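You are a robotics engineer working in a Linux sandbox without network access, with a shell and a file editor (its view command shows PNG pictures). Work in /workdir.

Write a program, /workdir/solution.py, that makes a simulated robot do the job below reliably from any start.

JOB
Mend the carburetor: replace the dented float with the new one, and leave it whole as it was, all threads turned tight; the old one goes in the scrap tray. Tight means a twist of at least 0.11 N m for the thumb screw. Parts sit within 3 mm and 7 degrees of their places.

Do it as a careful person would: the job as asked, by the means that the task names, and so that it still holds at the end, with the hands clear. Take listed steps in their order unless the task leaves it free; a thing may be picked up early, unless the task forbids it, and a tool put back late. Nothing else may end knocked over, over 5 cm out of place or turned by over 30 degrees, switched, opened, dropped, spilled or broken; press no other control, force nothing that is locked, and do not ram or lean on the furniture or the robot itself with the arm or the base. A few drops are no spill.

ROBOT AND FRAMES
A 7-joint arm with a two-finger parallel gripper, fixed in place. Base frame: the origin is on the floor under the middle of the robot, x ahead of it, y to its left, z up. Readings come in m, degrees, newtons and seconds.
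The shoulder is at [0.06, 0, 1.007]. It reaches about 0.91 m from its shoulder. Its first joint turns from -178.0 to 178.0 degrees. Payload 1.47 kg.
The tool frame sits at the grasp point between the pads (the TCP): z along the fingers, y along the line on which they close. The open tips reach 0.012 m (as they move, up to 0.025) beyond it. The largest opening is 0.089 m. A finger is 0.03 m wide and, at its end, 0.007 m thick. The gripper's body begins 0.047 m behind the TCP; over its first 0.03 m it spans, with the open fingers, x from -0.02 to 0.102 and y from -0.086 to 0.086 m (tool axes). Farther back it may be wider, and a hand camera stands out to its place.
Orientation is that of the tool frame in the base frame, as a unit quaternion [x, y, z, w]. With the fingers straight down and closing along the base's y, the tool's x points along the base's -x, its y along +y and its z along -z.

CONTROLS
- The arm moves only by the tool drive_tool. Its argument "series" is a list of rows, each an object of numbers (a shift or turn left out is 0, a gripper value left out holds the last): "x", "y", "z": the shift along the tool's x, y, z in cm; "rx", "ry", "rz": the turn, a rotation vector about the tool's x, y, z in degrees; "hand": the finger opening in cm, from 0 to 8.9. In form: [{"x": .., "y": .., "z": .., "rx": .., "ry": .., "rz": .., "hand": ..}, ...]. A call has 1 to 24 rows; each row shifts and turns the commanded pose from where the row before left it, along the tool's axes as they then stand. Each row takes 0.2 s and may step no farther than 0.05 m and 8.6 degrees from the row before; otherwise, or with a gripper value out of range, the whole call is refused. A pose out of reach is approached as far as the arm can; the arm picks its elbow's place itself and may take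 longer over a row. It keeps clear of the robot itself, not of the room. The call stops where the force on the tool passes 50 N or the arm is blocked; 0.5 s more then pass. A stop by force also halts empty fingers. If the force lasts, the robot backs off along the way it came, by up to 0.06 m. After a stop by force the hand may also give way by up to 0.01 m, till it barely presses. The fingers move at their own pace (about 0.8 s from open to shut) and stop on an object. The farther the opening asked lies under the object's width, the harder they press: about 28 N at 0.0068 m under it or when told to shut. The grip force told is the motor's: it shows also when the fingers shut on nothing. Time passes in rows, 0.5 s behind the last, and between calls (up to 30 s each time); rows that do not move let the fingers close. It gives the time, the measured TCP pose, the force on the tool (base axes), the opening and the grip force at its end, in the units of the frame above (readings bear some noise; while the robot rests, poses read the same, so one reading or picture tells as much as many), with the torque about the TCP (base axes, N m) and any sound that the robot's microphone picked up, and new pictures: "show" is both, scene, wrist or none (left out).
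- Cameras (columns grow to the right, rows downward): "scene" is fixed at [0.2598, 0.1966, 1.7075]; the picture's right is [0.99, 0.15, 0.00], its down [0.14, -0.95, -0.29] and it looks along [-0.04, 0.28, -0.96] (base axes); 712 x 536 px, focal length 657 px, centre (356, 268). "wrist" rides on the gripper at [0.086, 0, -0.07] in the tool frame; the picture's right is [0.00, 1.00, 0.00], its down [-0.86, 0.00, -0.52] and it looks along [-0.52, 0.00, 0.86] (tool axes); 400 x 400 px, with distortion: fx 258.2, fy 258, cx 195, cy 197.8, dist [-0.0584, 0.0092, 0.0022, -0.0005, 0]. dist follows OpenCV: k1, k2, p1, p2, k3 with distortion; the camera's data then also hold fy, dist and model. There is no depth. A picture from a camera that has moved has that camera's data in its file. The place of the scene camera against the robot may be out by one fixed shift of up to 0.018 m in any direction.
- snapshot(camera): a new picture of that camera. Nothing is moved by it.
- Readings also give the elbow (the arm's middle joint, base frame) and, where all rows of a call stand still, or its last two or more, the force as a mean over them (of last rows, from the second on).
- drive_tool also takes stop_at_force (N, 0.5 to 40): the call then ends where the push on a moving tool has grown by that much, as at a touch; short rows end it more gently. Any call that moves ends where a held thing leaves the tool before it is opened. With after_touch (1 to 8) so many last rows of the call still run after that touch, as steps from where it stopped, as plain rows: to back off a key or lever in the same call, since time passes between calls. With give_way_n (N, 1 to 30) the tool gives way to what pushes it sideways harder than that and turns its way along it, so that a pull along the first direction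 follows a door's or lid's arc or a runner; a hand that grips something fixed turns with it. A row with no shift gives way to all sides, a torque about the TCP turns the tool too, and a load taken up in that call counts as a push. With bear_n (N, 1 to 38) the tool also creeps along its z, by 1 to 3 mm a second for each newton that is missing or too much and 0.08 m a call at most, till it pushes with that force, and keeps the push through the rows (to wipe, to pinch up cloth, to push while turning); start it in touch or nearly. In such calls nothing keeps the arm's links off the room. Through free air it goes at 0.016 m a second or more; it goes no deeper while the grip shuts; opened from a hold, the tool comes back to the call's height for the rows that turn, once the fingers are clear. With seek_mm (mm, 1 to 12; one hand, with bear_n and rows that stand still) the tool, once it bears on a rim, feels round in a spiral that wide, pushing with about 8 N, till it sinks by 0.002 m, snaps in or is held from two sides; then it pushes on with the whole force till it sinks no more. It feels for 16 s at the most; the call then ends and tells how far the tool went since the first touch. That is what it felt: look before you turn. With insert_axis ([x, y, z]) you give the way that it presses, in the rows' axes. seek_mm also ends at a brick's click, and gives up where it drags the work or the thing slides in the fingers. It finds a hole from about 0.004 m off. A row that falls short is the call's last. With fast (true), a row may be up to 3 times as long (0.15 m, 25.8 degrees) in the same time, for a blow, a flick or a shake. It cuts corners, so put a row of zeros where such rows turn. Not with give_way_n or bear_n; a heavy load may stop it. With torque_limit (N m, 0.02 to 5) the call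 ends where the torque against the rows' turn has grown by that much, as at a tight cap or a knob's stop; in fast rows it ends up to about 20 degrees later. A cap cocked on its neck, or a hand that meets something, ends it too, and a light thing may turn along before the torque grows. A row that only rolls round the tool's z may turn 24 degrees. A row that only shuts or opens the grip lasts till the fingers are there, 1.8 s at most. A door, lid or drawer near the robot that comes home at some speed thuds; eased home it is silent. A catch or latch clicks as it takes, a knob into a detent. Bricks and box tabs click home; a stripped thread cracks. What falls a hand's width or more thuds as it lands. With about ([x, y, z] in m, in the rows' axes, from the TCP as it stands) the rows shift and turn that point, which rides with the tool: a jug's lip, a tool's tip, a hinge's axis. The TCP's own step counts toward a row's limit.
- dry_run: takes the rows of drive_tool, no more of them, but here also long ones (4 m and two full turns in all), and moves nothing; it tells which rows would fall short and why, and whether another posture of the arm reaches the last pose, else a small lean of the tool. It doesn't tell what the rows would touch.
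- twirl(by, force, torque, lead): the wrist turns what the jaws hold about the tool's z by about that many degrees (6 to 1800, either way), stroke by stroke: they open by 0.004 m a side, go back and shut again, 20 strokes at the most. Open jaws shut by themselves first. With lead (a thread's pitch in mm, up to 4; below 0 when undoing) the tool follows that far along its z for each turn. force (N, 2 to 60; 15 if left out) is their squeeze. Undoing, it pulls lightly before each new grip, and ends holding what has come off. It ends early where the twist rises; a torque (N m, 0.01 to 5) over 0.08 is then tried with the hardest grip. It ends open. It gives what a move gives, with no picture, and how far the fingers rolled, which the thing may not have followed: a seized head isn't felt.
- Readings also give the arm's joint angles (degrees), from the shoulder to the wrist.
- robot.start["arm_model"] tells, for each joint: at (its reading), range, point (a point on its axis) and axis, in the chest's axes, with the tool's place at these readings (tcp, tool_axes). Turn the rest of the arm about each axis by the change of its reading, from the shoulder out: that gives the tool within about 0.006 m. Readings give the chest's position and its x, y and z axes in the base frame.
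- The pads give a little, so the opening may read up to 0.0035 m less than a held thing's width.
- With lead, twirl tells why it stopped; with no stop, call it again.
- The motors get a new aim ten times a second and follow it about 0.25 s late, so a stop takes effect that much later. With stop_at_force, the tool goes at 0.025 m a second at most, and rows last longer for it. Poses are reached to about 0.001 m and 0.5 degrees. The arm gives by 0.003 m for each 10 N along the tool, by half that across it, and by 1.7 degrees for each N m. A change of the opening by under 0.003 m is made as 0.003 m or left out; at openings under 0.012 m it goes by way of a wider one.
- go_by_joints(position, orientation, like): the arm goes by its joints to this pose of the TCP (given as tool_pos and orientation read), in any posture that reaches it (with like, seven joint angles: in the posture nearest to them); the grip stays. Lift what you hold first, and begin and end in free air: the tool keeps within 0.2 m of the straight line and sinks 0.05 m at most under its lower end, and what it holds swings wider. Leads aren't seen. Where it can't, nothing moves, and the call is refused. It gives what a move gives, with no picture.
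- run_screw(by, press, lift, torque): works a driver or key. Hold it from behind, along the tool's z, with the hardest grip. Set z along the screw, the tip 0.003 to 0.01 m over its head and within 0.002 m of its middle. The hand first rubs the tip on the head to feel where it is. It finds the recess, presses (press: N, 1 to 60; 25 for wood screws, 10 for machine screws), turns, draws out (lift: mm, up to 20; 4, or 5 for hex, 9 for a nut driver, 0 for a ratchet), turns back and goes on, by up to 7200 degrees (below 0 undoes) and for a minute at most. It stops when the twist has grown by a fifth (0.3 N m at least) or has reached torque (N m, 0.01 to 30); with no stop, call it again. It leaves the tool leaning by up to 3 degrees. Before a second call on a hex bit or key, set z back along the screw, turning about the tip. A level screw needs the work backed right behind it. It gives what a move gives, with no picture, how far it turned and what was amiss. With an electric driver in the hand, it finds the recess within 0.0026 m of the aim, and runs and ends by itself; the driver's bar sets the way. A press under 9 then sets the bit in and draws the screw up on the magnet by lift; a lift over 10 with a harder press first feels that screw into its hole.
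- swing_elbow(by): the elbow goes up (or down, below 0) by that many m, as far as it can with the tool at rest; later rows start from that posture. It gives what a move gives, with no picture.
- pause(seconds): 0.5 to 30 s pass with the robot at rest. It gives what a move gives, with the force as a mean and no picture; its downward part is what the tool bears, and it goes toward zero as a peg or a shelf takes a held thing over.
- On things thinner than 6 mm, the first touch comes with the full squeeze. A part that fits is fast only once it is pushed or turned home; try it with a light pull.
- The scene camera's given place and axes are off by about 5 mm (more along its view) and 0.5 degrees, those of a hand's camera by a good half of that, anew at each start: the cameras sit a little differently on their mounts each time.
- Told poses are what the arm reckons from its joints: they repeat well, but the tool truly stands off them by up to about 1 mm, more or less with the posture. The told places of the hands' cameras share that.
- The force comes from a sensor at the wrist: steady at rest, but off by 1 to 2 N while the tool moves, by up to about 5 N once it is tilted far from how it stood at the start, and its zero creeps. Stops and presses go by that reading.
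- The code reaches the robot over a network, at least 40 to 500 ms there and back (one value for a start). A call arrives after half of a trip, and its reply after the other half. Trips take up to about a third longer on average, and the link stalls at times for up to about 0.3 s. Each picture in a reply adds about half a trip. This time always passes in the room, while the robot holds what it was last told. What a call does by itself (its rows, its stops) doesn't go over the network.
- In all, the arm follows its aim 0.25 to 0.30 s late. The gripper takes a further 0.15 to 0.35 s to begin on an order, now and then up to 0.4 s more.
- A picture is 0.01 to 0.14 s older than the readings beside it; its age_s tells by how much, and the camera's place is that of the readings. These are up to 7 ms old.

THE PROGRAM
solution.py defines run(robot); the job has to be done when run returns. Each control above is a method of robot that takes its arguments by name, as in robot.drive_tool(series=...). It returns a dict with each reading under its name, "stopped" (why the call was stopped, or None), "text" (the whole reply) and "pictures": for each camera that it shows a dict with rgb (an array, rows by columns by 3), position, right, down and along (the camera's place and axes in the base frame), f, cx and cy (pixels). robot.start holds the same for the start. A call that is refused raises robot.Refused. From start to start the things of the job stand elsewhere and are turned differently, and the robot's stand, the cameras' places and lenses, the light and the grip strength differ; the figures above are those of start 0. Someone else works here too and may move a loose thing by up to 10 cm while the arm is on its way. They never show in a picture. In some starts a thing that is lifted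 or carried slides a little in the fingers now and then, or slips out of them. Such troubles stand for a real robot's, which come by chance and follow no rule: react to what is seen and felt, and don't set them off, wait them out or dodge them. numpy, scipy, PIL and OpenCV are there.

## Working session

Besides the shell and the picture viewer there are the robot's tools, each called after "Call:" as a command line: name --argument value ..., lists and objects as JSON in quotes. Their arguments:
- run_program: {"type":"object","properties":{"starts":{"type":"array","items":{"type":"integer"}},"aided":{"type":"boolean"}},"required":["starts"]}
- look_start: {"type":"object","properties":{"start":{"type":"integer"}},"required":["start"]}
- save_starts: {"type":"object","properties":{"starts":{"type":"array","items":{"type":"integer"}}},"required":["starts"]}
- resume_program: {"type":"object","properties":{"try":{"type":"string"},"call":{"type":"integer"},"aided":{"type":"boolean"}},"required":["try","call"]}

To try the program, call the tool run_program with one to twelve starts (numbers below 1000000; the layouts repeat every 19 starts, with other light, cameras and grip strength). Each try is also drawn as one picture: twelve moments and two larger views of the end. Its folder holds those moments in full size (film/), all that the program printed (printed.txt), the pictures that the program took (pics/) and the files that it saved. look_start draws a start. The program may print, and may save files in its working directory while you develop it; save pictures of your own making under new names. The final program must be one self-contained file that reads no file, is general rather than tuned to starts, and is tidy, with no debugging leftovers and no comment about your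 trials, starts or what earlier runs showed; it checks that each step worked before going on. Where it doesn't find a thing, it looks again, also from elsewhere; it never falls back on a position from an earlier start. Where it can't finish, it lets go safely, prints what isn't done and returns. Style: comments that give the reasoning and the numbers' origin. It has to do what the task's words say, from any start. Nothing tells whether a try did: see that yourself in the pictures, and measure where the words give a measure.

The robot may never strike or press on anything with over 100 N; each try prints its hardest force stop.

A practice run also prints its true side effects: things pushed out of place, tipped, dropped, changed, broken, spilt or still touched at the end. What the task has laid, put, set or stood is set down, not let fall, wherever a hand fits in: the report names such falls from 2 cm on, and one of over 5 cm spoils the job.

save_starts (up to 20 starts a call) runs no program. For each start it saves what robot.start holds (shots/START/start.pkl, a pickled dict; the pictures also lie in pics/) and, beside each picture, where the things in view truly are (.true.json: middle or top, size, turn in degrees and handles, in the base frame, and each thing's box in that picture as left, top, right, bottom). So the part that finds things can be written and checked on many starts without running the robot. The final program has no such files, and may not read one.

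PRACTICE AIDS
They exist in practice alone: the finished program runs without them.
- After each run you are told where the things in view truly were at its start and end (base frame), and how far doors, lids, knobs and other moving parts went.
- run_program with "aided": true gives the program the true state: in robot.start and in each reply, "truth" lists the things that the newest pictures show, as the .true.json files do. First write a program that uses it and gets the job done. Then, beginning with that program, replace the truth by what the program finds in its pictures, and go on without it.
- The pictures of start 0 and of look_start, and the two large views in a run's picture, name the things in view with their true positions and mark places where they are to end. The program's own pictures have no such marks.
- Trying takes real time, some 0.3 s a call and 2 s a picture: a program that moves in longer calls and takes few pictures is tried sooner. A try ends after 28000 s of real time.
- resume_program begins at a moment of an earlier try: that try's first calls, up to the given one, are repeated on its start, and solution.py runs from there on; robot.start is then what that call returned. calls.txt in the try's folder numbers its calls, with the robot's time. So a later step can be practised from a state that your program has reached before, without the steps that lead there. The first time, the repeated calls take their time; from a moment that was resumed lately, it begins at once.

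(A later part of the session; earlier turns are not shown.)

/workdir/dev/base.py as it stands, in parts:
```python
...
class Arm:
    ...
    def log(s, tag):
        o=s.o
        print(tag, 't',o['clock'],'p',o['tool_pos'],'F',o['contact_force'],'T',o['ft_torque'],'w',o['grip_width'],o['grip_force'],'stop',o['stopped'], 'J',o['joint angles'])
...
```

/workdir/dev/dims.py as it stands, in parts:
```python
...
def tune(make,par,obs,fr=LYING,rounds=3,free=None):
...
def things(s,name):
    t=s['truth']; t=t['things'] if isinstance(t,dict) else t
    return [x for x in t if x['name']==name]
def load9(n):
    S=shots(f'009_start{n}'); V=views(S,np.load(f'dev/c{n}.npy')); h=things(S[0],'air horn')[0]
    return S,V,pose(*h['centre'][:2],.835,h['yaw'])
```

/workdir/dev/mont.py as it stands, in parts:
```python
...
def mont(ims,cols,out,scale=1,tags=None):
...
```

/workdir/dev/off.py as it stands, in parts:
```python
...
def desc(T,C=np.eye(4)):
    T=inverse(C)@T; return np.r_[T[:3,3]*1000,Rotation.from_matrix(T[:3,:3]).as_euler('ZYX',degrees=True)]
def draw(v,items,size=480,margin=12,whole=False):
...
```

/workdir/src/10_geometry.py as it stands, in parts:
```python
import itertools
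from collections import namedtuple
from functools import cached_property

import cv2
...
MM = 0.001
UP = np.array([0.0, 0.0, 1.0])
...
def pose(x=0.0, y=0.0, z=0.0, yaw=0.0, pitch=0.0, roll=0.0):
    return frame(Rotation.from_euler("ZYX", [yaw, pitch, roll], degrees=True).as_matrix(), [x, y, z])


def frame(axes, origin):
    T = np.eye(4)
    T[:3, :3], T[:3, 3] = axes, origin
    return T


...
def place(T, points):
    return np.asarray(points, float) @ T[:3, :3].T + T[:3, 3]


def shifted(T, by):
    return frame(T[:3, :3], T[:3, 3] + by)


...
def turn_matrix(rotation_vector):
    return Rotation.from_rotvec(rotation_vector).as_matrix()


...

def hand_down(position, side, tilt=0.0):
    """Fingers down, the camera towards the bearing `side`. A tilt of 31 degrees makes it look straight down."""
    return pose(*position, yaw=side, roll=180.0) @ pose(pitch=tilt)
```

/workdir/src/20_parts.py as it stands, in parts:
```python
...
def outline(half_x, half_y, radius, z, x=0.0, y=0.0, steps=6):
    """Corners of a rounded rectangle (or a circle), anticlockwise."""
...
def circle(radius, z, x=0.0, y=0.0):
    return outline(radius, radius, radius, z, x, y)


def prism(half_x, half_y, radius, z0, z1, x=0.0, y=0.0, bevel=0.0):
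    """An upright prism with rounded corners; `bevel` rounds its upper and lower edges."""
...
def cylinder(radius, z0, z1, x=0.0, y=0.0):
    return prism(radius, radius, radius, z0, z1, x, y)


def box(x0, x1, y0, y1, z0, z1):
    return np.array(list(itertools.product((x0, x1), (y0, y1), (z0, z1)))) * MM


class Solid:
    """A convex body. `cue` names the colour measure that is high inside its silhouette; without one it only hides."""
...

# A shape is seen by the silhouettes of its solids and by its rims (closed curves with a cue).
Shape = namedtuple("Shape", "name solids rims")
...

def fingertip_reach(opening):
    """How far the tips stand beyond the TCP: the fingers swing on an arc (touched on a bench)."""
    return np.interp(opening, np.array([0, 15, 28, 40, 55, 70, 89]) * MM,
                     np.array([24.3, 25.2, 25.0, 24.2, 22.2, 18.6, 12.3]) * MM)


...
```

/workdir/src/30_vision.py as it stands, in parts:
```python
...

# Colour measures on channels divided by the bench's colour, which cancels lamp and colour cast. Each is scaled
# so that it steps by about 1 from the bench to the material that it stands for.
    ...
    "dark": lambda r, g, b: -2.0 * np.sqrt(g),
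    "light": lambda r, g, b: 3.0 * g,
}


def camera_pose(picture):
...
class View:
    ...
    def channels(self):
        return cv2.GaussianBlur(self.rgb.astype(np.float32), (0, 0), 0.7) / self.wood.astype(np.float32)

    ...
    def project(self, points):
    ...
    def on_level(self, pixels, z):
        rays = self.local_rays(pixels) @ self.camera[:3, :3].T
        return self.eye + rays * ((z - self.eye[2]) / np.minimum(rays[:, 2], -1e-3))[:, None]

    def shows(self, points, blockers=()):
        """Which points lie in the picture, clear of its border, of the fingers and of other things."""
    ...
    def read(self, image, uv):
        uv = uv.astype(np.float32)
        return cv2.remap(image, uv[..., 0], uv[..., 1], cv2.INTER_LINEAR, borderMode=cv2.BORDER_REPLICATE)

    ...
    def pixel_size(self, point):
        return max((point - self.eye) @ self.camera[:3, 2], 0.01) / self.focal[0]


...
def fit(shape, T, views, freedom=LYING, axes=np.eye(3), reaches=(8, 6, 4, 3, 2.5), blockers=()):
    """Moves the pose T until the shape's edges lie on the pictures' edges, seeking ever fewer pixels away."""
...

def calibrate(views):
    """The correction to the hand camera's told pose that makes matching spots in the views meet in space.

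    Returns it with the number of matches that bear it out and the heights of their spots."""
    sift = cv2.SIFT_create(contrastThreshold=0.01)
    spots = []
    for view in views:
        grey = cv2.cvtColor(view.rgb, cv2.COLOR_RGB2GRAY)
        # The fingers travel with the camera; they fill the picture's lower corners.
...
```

View /workdir/v/m.png

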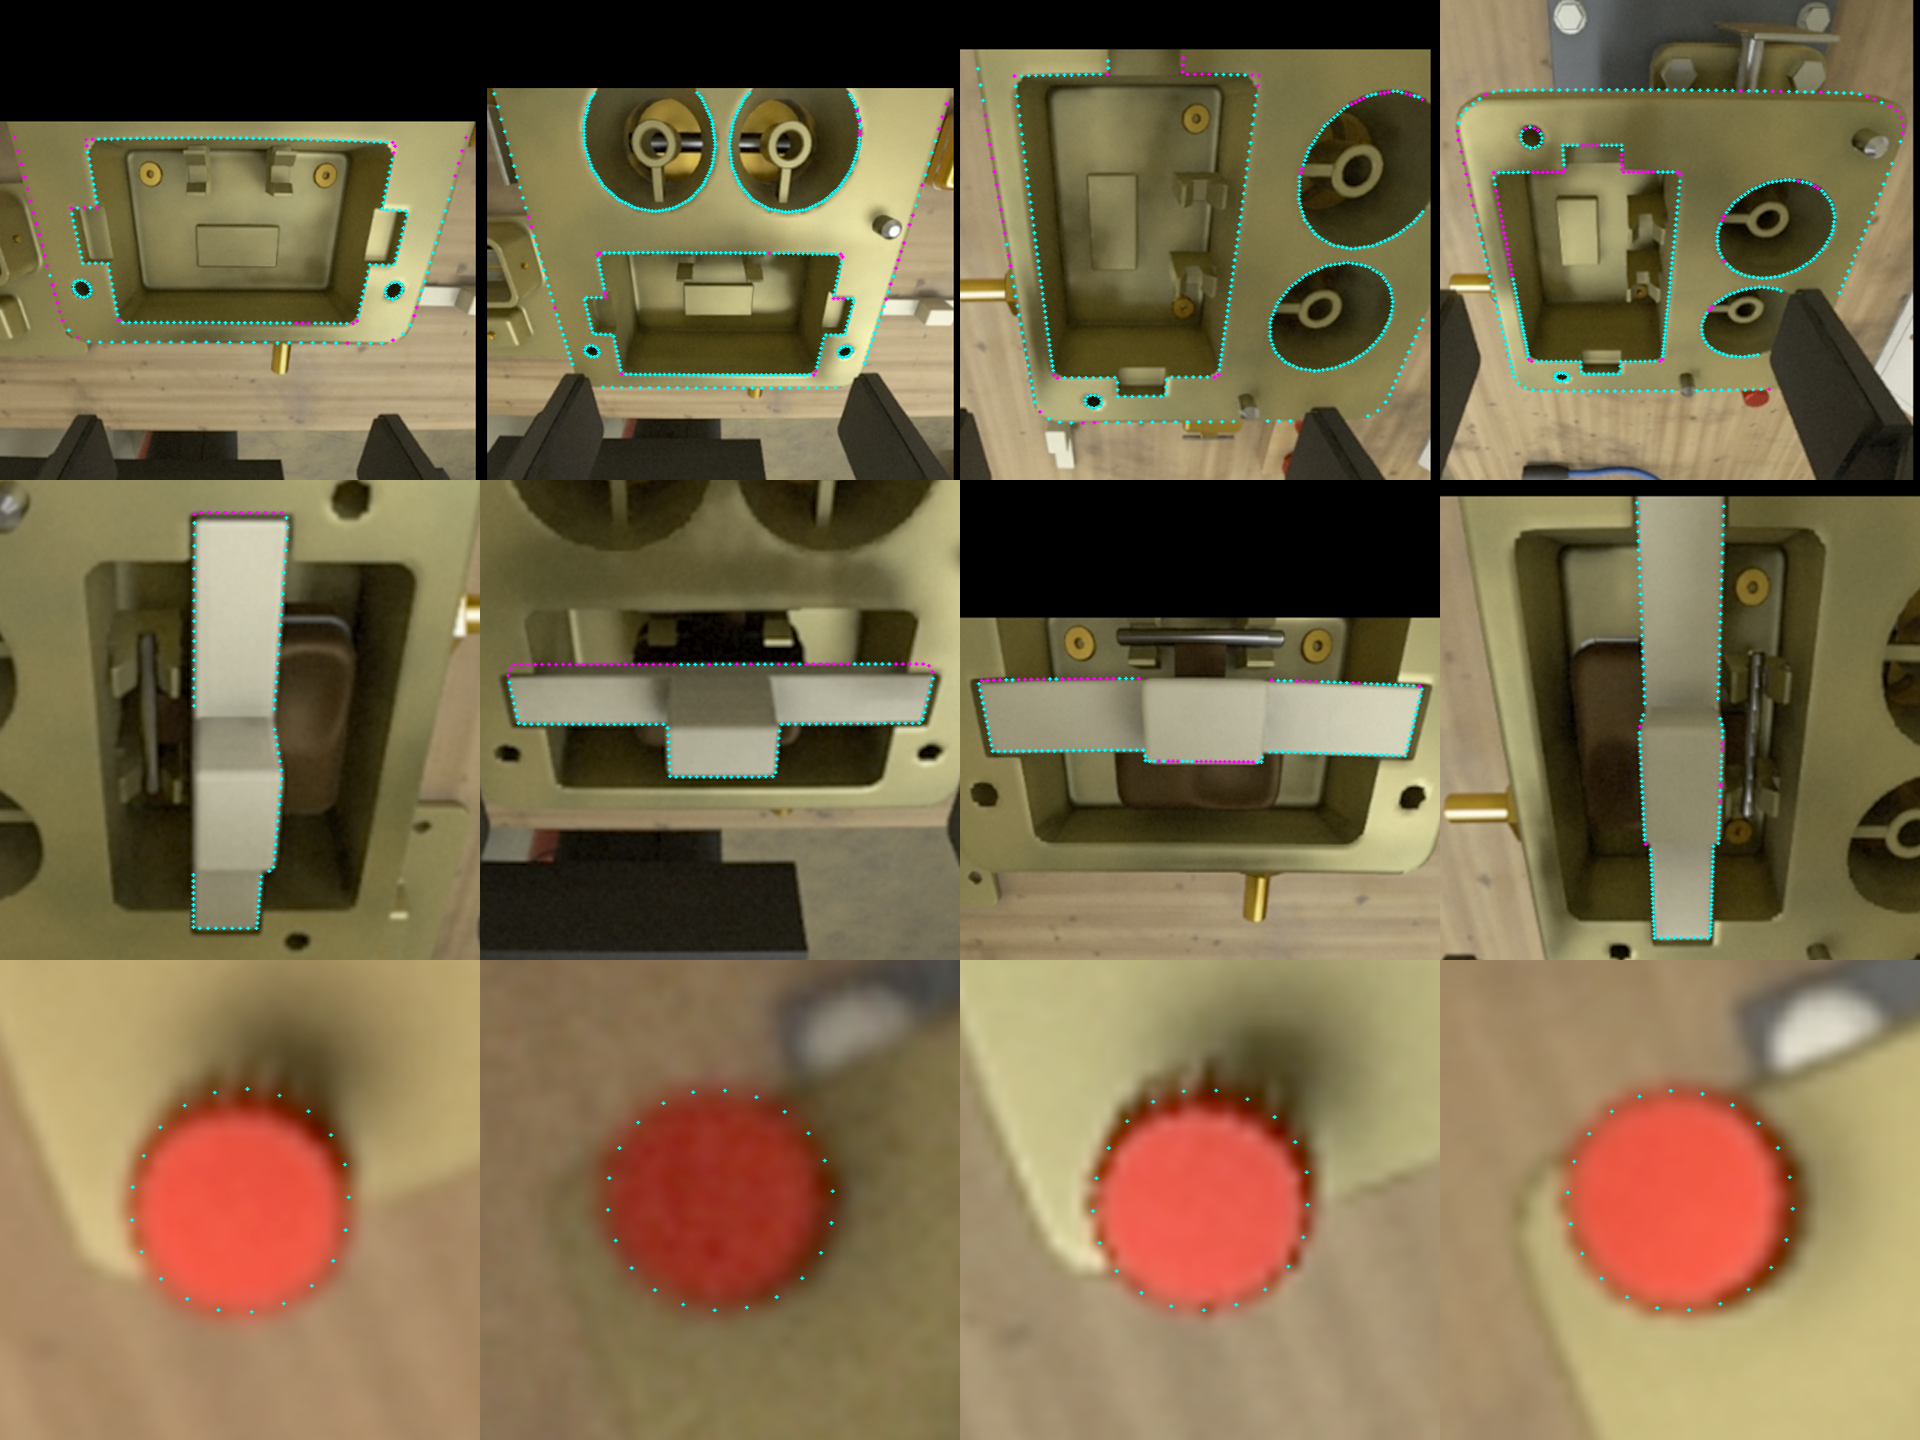

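```bash
cd /workdir && cat > dev/d3.py <<'EOF'
exec(open('dev/dims.py').read())
import inspect
def P(f): return {k:v.default for k,v in inspect.signature(f).parameters.items()}
ims=[]
def flo(hx=20.5,hy=14,r=5,top=10,lo=-10,bev=3.5,aw=6,az=2.5,pr=1.5,pl=18.5,pz=2.5,py=25.7,cue='brass'):
    return Shape('f', [Solid(prism(hx, hy, r, lo, top, bevel=bev), cue), Solid(box(-aw, aw, hy, py-1.2, az-.7, az+.7), cue),
                        Solid(cylinder(pr, -pl, pl, pz, py)[:, ::-1], "pale")], [])
obs=[]
for n in (19,20,22,24,25,26,29,32,33,34,35):
    S,V,C=load9(n)
    groups={}
    for s,v in zip(S,V):
        f=things(s,'new float')
        if f and abs(f[0]['centre'][2]-.73)<.0015 and s['tag'] in('above','low','left','seen','cal') and f[0]['tilt']<12:
            groups.setdefault((tuple(f[0]['centre']),f[0]['yaw'],f[0]['tilt']),[]).append(v)
    for (c,yaw,tilt),vs in groups.items():
        T=pose(c[0],c[1],.73,yaw)@pose(0,-.006,0)
        vs=[v for v in vs if np.linalg.norm(v.eye-T[:3,3])<.33 and v.shows(T[None,:3,3])[0]]
        if len(vs)>=3: obs.append((vs[-5:],T)); print(n,c,yaw,tilt,len(vs),desc(fit(flo(),T,vs,LOOSE).pose,T))
p=P(flo); p.pop('cue')
par,obs2=tune(flo,p,obs[::2],rounds=2)
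for (vs,T) in obs: print(desc(fit(flo(**par),T,vs,LOOSE).pose,T))
ims+=[draw(v,[(flo(**par),T)]) for vs,T in obs2[:6] for v in vs[-2:]]
mont(ims,4,'v/m.png')
EOF
time python3 dev/d3.py
```

```text
19 (0.474, 0.334, 0.73) 129.0 0 3 [ 1.02 -0.54  0.86 -0.32  0.28 -0.77]
19 (0.473, 0.336, 0.73) 130.0 0 3 [ 0.19 -0.81  1.29  0.5   0.8  -0.57]
22 (0.58, 0.178, 0.73) 133.0 0 6 [ 0.13 -0.55  1.61  0.69  0.86 -1.31]
24 (0.489, -0.076, 0.73) 178.0 0 3 [-0.33  0.31  1.16  0.15 -0.5   5.92]
25 (0.385, 0.206, 0.73) -34.0 0 6 [ 0.65 -1.7  -0.18  0.24 -1.57  1.91]
26 (0.513, 0.246, 0.73) -120.0 0 3 [ 0.1  -0.02  1.99 -0.49  0.31  3.88]
26 (0.512, 0.246, 0.73) -120.0 0 3 [-0.29 -0.23  1.47 -0.4   0.59  3.95]
32 (0.481, 0.168, 0.73) -80.0 0 3 [ 0.82  1.88  1.51  0.07 -1.01  4.94]
32 (0.48, 0.17, 0.73) -80.0 0 3 [ 1.63  1.57 -0.21  0.36 -0.59  3.  ]
33 (0.225, 0.429, 0.73) 41.0 0 7 [-0.35  1.44  1.83 -0.11  1.03  4.67]
33 (0.224, 0.429, 0.73) 41.0 0 3 [ 0.09  1.51  1.7  -0.26  1.21  4.4 ]
34 (0.318, -0.272, 0.73) 93.0 0 7 [-0.78  0.18 -0.2  -0.33  0.45 -0.27]
35 (0.428, -0.059, 0.73) 38.0 0 3 [-0.18 -0.07  0.25 -0.27 -0.47 -1.67]
35 (0.429, -0.06, 0.73) 38.0 0 3 [-0.71  0.26  0.54  0.01 -0.97 -1.17]
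35 (0.43, -0.06, 0.73) 37.0 0 4 [ 0.09 -0.09  0.13 -0.22 -0.8  -1.25]
0 0.270 {'hx': 20.9, 'hy': 14, 'r': 5.8, 'top': 10, 'lo': -11.0, 'bev': 3.5, 'aw': 7.6, 'az': 2.1, 'pr': 1.3, 'pl': 18.7, 'pz': 2.5, 'py': 25.5}
1 0.260 {'hx': 20.9, 'hy': 14, 'r': 5.6, 'top': 10, 'lo': -11.0, 'bev': 3.5, 'aw': 7.6, 'az': 2.1, 'pr': 1.3, 'pl': 18.7, 'pz': 2.5, 'py': 25.5}
[np.float64(0.74), np.float64(0.7), np.float64(0.9), np.float64(0.92), np.float64(0.81), np.float64(0.88), np.float64(0.88), np.float64(0.9)]
[ 1.04 -0.15  0.22 -0.33 -0.26  0.5 ]
[ 0.17 -0.32  0.52  0.51  0.37  0.81]
[ 0.24 -0.49  1.17 -0.12 -0.48  0.89]
[-0.62 -0.3   0.15  0.25 -1.45  2.07]
[ 0.74 -2.06 -0.8   0.54 -1.67  0.58]
[ 0.1  -0.79  0.84  0.39 -1.78  1.16]
[-0.39 -0.78  0.71 -0.26 -0.31  1.68]
[ 0.86  1.33  0.58 -0.42 -0.53  2.99]
[ 1.61  1.07 -0.95  0.05 -0.37  1.29]
[-0.41  0.57  0.39 -0.09  0.34  1.61]
[ 0.05  0.7   0.34 -0.3   0.99  1.54]
[-0.81 -0.19 -0.1  -0.99 -0.89  1.59]
[-0.1   0.25 -0.1  -0.35 -0.44 -0.39]
[-0.65  1.12 -0.64 -0.19 -0.98  0.19]
[ 0.13  0.61 -0.86 -0.42 -1.43 -0.02]
real	0m10.570s
user	0m10.343s
sys	0m0.292s
```

View /workdir/v/m.png

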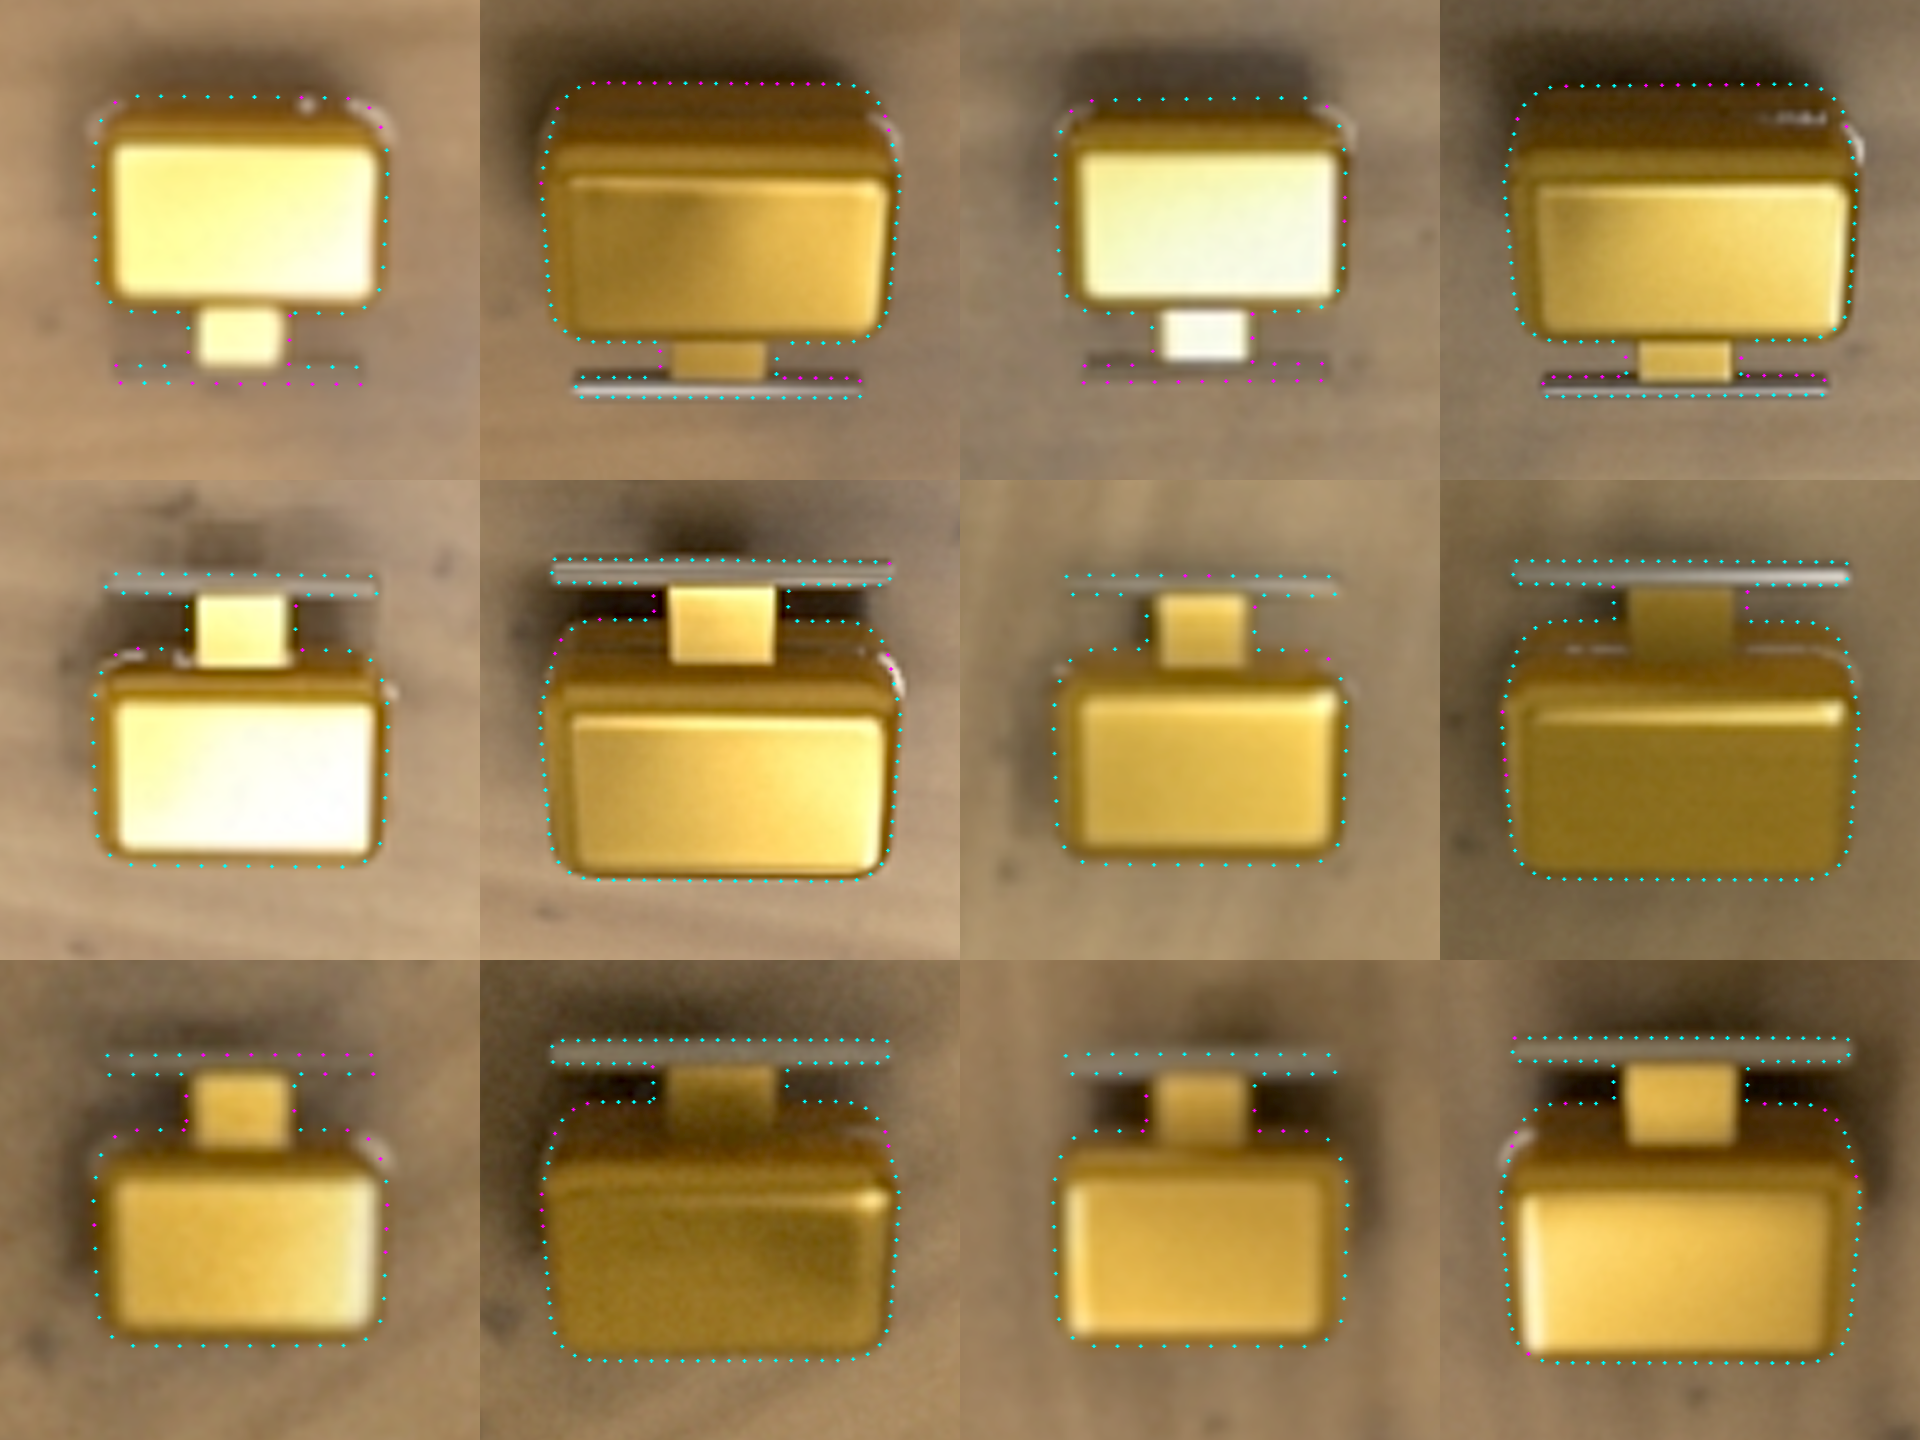

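```bash
cd /workdir && python3 - <<'EOF'
s=open('src/10_geometry.py').read()
s=s.replace("from collections import namedtuple\n","from collections import namedtuple\nfrom dataclasses import dataclass\n")
s=s.replace('''def hand_down(''','''def turned_up(direction):
    """The smallest turn that makes a direction point up."""
    axis = np.cross(direction, UP)
    angle = np.arctan2(np.linalg.norm(axis), np.dot(direction, UP))
    axis = axis / np.linalg.norm(axis) if np.linalg.norm(axis) > 1e-9 else np.array([1.0, 0.0, 0.0])
    return frame(turn_matrix(axis * angle), np.zeros(3))


def hand_down(''')
open('src/10_geometry.py','w').write(s)

s=open('src/20_parts.py').read()
a=s.index("# A shape is seen by"); b=s.index("def fingertip_reach")
s=s[:a]+'''@dataclass(eq=False)
class Shape:
    name: str
    solids: list
    rims: list = ()         # level closed curves, each with the cue that is high inside it
    cue: str = None         # the colour by which it is searched for
    ups: list = (UP,)       # its own directions that can point up when it lies still
    pinches: list = ()      # places between two parallel faces: middle (mm), closing line, width (mm)
    turns: int = 1          # it looks the same this many times in a turn about its z

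    @cached_property
    def points(self):
        return np.vstack([solid.points for solid in self.solids])

    def bottom(self, T):
        return place(T, self.points)[:, 2].min()

    def stood(self, T, level):
        """The pose T, raised or lowered until the shape touches that level."""
        return shifted(T, (level - self.bottom(T)) * UP)

    def alike(self, T):
        return [T @ pose(yaw=360.0 * k / self.turns) for k in range(self.turns)]


X, Y, Z = np.eye(3)

# The carburetor's frame: origin in the middle of the body's top face, x along the two screws, y towards the barrels.
BENCH_Z = -115 * MM
SCREW_HOLES = [(50, -40), (-50, -40)]
DOWELS = [(50, 10), (-50, 48)]
BOWL_RIM = np.array([(40, 0, 0), (-40, 0, 0), (-40, -16, 0), (-47.5, -16, 0), (-47.5, -32, 0), (-40, -32, 0),
                     (-40, -51.7, 0), (40, -51.7, 0), (40, -32, 0), (47.5, -32, 0), (47.5, -16, 0), (40, -16, 0)]) * MM

BODY = Shape("carburetor body",
             [Solid(prism(59.2, 59.2, 9, -12, -0.2), "any")] + [Solid(cylinder(3, 0, 6, *d)) for d in DOWELS],
             [(BOWL_RIM, "dark")] + [(circle(18, 0, x, 31), "dark") for x in (-20, 20)]
             + [(circle(2.8, 0, *h), "dark") for h in SCREW_HOLES])

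# The air horn is the bowl's lid: a plate with a throat, by which it is carried, and a dome.
HORN = Shape("air horn",
             [Solid(prism(60, 60, 8, 0, 6.3, bevel=2), "any"), Solid(prism(42, 24, 9.6, 6, 36.7, 0, 31), "any"),
              Solid(prism(19, 14, 5, 6, 21, 0, -24))],
             [(outline(38, 20, 7, 36.7, 0, 31), "any")] + [(circle(3.5, 6, *h), "dark") for h in SCREW_HOLES + DOWELS],
             cue="olive", pinches=[((0, 31, 29), Y, 48)])

# A screw's origin is the middle of its knurled head, so that it is the same in a grip whichever way it points.
SCREW = Shape("thumb screw",
              [Solid(cylinder(9.8, -6, 6), "red"), Solid(cylinder(6.5, -12, -6), "red"),
               Solid(cylinder(2.4, -26, -12), "red")],
              cue="red", ups=(X, -Z), pinches=[((0, 0, 0), Y, 20)], turns=24)
# From afar the flutes blur into their surroundings; only the top of a standing screw's head is plain red.
SCREW_TOP = Shape("thumb screw", [Solid(cylinder(9.6, 2, 6), "red")], cue="red", turns=24)

# The baffle is a bar with a knob; its origin is the middle of the knob.
BAFFLE = Shape("baffle",
               [Solid(box(-46.4, 46.4, -7, 7, -12, -8), "pale"), Solid(box(-10.9, 10.9, -7, 7, -8, 8), "pale")],
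               cue="pale", ups=(Z, Y, -Z), pinches=[((0, 0, 1), X, 22), ((0, 0, -2), Y, 14)], turns=2)


def float_shape(name, cue):
    """A float's origin is the middle of its body; its hinge pin lies towards +y, above the middle."""
    return Shape(name, [Solid(prism(21, 14, 5.5, -10.3, 10.3, bevel=3.5), cue), Solid(box(-6.5, 6.5, 14, 24.3, 2, 3.5), cue),
                        Solid(cylinder(1.4, -18.5, 18.5, 3, 25.6)[:, ::-1], "pale")],
                 cue=cue, ups=(Z, -Z, Y, X, -X), pinches=[((0, 3, 0), X, 42), ((0, 0, 0), Z, 20.5)])


NEW_FLOAT = float_shape("new float", "brass")
OLD_FLOAT = float_shape("dented float", "brown")

# The block for the screws and the tray have their origins on the bench.
BLOCK_HOLES = [(22, 0), (-22, 0)]
BLOCK = Shape("screw block", [Solid(prism(40, 20, 4, 0, 17.8))],
              [(outline(40, 20, 4, 18), "light")] + [(circle(3.2, 18, *h), "dark") for h in BLOCK_HOLES],
              cue="pine", turns=2)
TRAY = Shape("scrap tray", [Solid(np.vstack([outline(62, 47, 8, 0), outline(64.5, 49.5, 10, 28)]), "yellow")],
             cue="yellow", turns=2)


'''+s[b:]
open('src/20_parts.py','w').write(s)

s=open('src/30_vision.py').read()
s=s.replace('''    "light": lambda r, g, b: 3.0 * g,
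''','''    "light": lambda r, g, b: 3.0 * g,
    # The block is of a lighter wood than the bench; the lightness of other colours must not count.
    "pine": lambda r, g, b: 3.0 * np.minimum(g, 1 + 1 / (1 + (7 * tint(r, g, b)) ** 4) * (g - 1)),
''')
s=s.replace('''# Colour measures on channels''','''def tint(r, g, b):
    """How far a colour's hue lies from the bench's; its grain stays under 0.1."""
    return np.hypot(2 * np.log((r + 0.1) / (g + 0.1)), np.log((g + 0.1) / (b + 0.1)))


# Colour measures on channels''')
s=s.replace('''def calibrate(views):''','''def candidates(shape, view, level, up, count=3):
    """Rough poses of a shape lying on a level with its direction `up` upwards, where its outline matches its colour."""
    rest = shape.stood(turned_up(up), level)
    points = place(rest, shape.points)
    height = points[:, 2].max() if shape.rims else points[:, 2].mean()
    if view.eye[2] < height + 0.03:
        return []
    # The picture is redrawn as a map of that height, 400 cells wide and as fine as the picture in its middle.
    middle = view.on_level([view.centre], height)[0]
    cell = max(view.pixel_size(middle), np.ptp(points, axis=0).max() / 60)
    steps = (np.arange(400) - 199.5) * cell
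    ground = middle + np.dstack([*np.meshgrid(steps, steps), np.zeros((400, 400))])
    uv = view.project(ground)
    chart = view.read(view.cue(shape.cue), uv)
    inside = (uv > 0).all(axis=2) & (uv < view.rgb.shape[1::-1]).all(axis=2)

    half = int(np.hypot(*points[:, :2].T).max() / cell) + 6
    turns = shape.turns if abs(up[2]) > 0.9 else 1
    yaws = np.arange(0, 360 / turns, 15)
    matches = []
    for yaw in yaws:
        stamp = np.zeros((2 * half + 1,) * 2, np.float32)
        for solid in shape.solids:
            corners = place(pose(yaw=yaw) @ rest, solid.points)[:, :2] / cell + half
            cv2.fillConvexPoly(stamp, cv2.convexHull(np.round(corners).astype(np.int32)), 1.0)
        around = cv2.dilate(stamp, np.ones((9, 9))) - stamp
        # Inside against each side of the surroundings alone, so that the corner of a larger thing does not match.
        across = place(pose(yaw=-yaw), np.dstack([*np.meshgrid(*[np.arange(-half, half + 1)] * 2), 0 * stamp]))
        sides = [around * (sign * across[..., axis] > 0) for axis in (0, 1) for sign in (1, -1)]
        mean = [cv2.filter2D(chart, -1, (k / k.sum()).astype(np.float32)) for k in [stamp] + sides]
        matches.append(mean[0] - 0.5 * (np.max(mean[1:], axis=0) + np.mean(mean[1:], axis=0)))
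    matches = np.array(matches) * inside
    best, found = matches.max(axis=0), []
    for _ in range(count):
        row, column = np.unravel_index(best.argmax(), best.shape)
        if best[row, column] < 0.2:
            break
        cv2.circle(best, (int(column), int(row)), half, 0.0, -1)
        # The outline alone hardly tells front from back, so the reversed pose is offered too.
        yaw = yaws[matches[:, row, column].argmax()]
        found += [pose(*ground[row, column, :2], yaw=yaw + half_turn) @ rest
                  for half_turn in ((0, 180) if turns == 1 else (0,))]
    return found


def calibrate(views):''')
open('src/30_vision.py','w').write(s)
EOF
cat > dev/t2.py <<'EOF'
exec(open('dev/dims.py').read())
ims=[]
for n in (19,20,22,23,24,25,26,29,32,33,34,35):
    S,V,C=load9(n); v=V[0]; out=[]; items=[]
    for sh in (BLOCK,TRAY,NEW_FLOAT):
        t=time.time(); cs=candidates(sh,v,.72,UP); fs=sorted([fit(sh,T,[v]) for T in cs],key=lambda f:-f.support*min(f.seen+.2,1))
        out.append(f"{sh.name} {desc(fs[0].pose,C)[[0,1,3]].round()} {[round(float(f.support),2) for f in fs[:3]]} {time.time()-t:.1f}s" if fs else 'none')
        if fs: items.append((sh,fs[0].pose))
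    print(n,' | '.join(out)); ims.append(draw(v,items,whole=True))
mont(ims,4,'v/m.png')
EOF
python3 dev/t2.py
```

```text
19 screw block [ 169.   94. -180.] [1.0, 0.32, 0.06] 0.5s | scrap tray [-195.   64.  161.] [0.8, 0.42] 0.7s | new float [179.  11. 172.] [0.82, 0.39, 0.28] 0.8s
20 screw block [ 167.   94. -180.] [1.0, 0.44, 0.4] 0.5s | scrap tray [-192.   94.  180.] [0.76, 0.45, 0.16] 0.7s | new float [146.  30. -47.] [0.44, 0.41, 0.25] 0.8s
22 screw block [170.  94. 180.] [1.0, 0.32, 0.27] 0.5s | scrap tray [-181.   57. -171.] [0.98, 0.02] 0.7s | new float [200.   8. 175.] [0.9, 0.54, 0.31] 0.8s
23 screw block [172.  94. 180.] [1.0, 0.52, 0.29] 0.5s | scrap tray [-245.   -8. -162.] [0.85, 0.41, 0.24] 0.7s | new float [ 189.  -67. -139.] [0.8, 0.49, 0.44] 0.8s
24 screw block [170.  94. 180.] [1.0, 0.39, 0.32] 0.5s | scrap tray [-168.   82.  174.] [0.83] 0.7s | new float [150.  25. -90.] [0.8, 0.53, 0.31] 0.8s
25 screw block [ 171.   93. -180.] [1.0, 0.37, 0.25] 0.5s | scrap tray [-197.  115.  171.] [0.78, 0.2] 0.7s | new float [-144.  143.   90.] [0.34, 0.28, 0.27] 0.8s
26 screw block [169.  93. 180.] [1.0, 0.36, 0.29] 0.5s | scrap tray [-197.  -31. -160.] [0.86, 0.12] 0.7s | new float [167.  22. 149.] [0.41, 0.34, 0.3] 0.8s
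29 screw block [ 135. -397.  180.] [1.0, 0.79, 0.41] 0.5s | scrap tray [-221.   42.  175.] [0.79, 0.48, 0.44] 0.7s | new float [168.   1. 135.] [0.82, 0.44, 0.29] 0.8s
32 screw block [172.  94. 180.] [1.0, 0.36, 0.0] 0.5s | scrap tray [-158.   79.  168.] [0.8] 0.7s | new float [201. -62. -27.] [0.45, 0.4, 0.32] 0.8s
33 screw block [169.  93. 180.] [1.0, 0.46, 0.25] 0.5s | scrap tray [-241.   73.  153.] [0.75, 0.51, 0.51] 0.7s | new float [-159.  -54.   86.] [0.75, 0.55, 0.39] 0.8s
34 screw block [ 170.   93. -180.] [1.0, 0.57, 0.38] 0.5s | scrap tray [-173.   48. -172.] [0.87, 0.39, 0.37] 0.7s | new float [-131.   91.  104.] [0.35, 0.3, 0.28] 0.8s
35 screw block [170.  93. 180.] [1.0, 0.39, 0.33] 0.5s | scrap tray [-206.   56. -153.] [0.97, 0.18] 0.7s | new float [145. -34. 127.] [0.7, 0.34, 0.33] 0.8s
```

View /workdir/v/m.png

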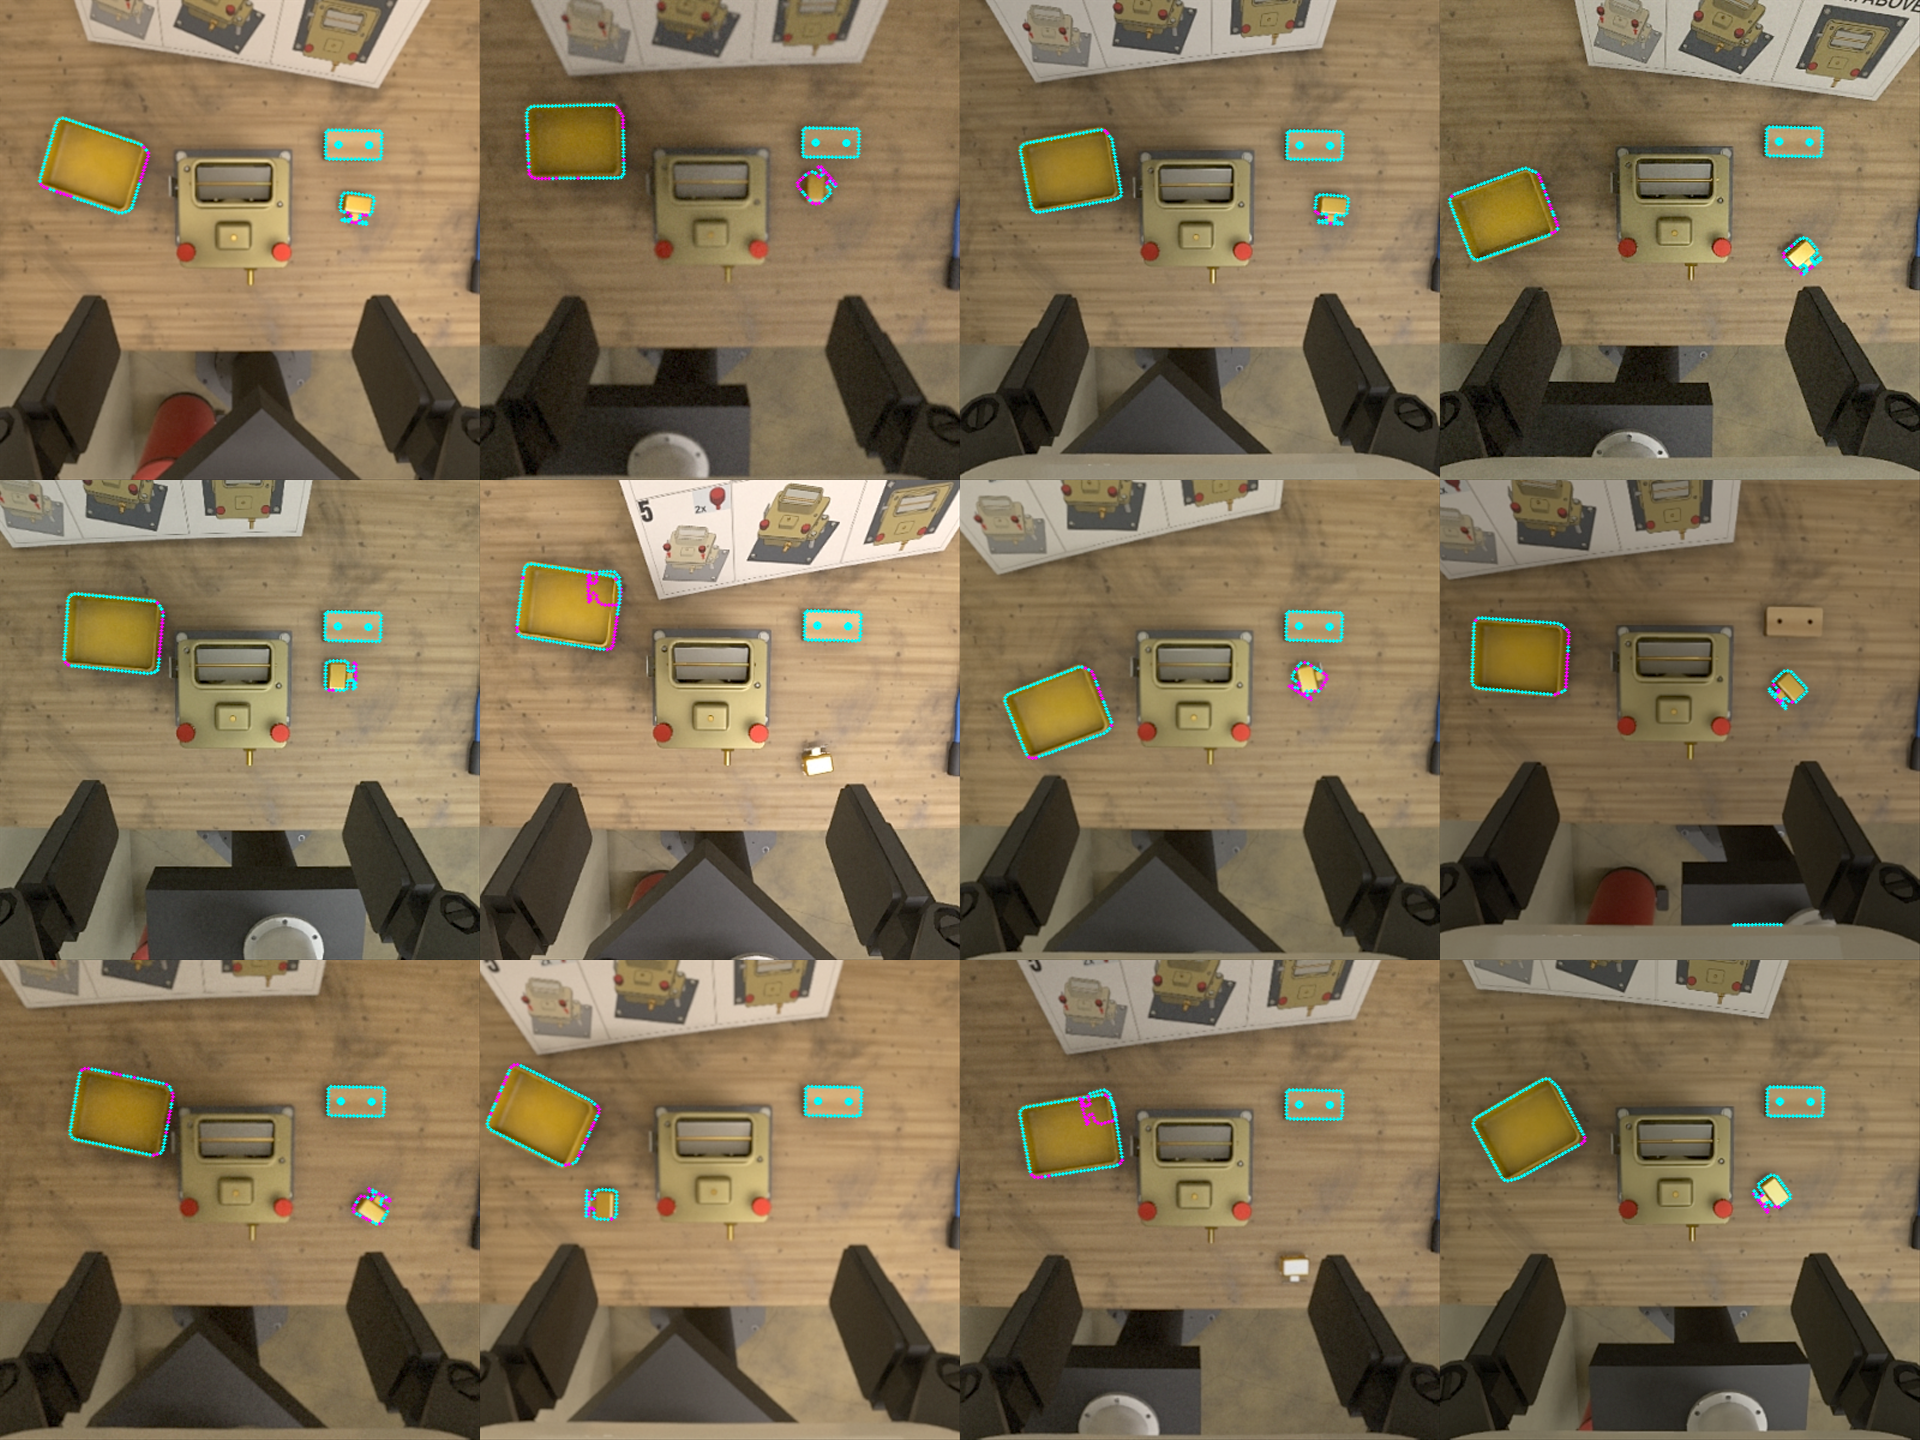

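```bash
cd /workdir && cat > dev/t3.py <<'EOF'
exec(open('dev/dims.py').read())
ims=[]
for n in (19,20,25,26,32,34):
    S,V,C=load9(n); v=V[0]; f=things(S[0],'new float')[0]; T=pose(*f['centre'],f['yaw'])@pose(0,-.006,0)
    u=v.project(place(T,[0,0,.01])).round().astype(int); print(n,v.wood,v.rgb[u[1],u[0]],v.channels[u[1],u[0]],v.cue('brass')[u[1],u[0]])
    crop=np.s_[u[1]-30:u[1]+30,u[0]-30:u[0]+30]
    ims+=[v.rgb[crop],np.repeat(np.clip(v.cue('brass')[crop]*200+50,0,255).astype(np.uint8)[...,None],3,2)]
mont(ims,6,'v/m.png',4)
EOF
python3 dev/t3.py
```

```text
19 [145. 109.  71.] [255 189  59] [1.76 1.73 0.82] 1.0
20 [99. 76. 48.] [155 111  32] [1.57 1.47 0.66] 1.0
25 [144. 114.  78.] [255 255 255] [1.77 2.23 3.27] -0.2
26 [125.  99.  63.] [230 189  72] [1.84 1.91 1.14] 1.0
32 [119.  90.  55.] [242 198  79] [2.01 2.17 1.4 ] 1.0
34 [106.  84.  55.] [211 210 206] [1.99 2.49 3.75] -0.2
```

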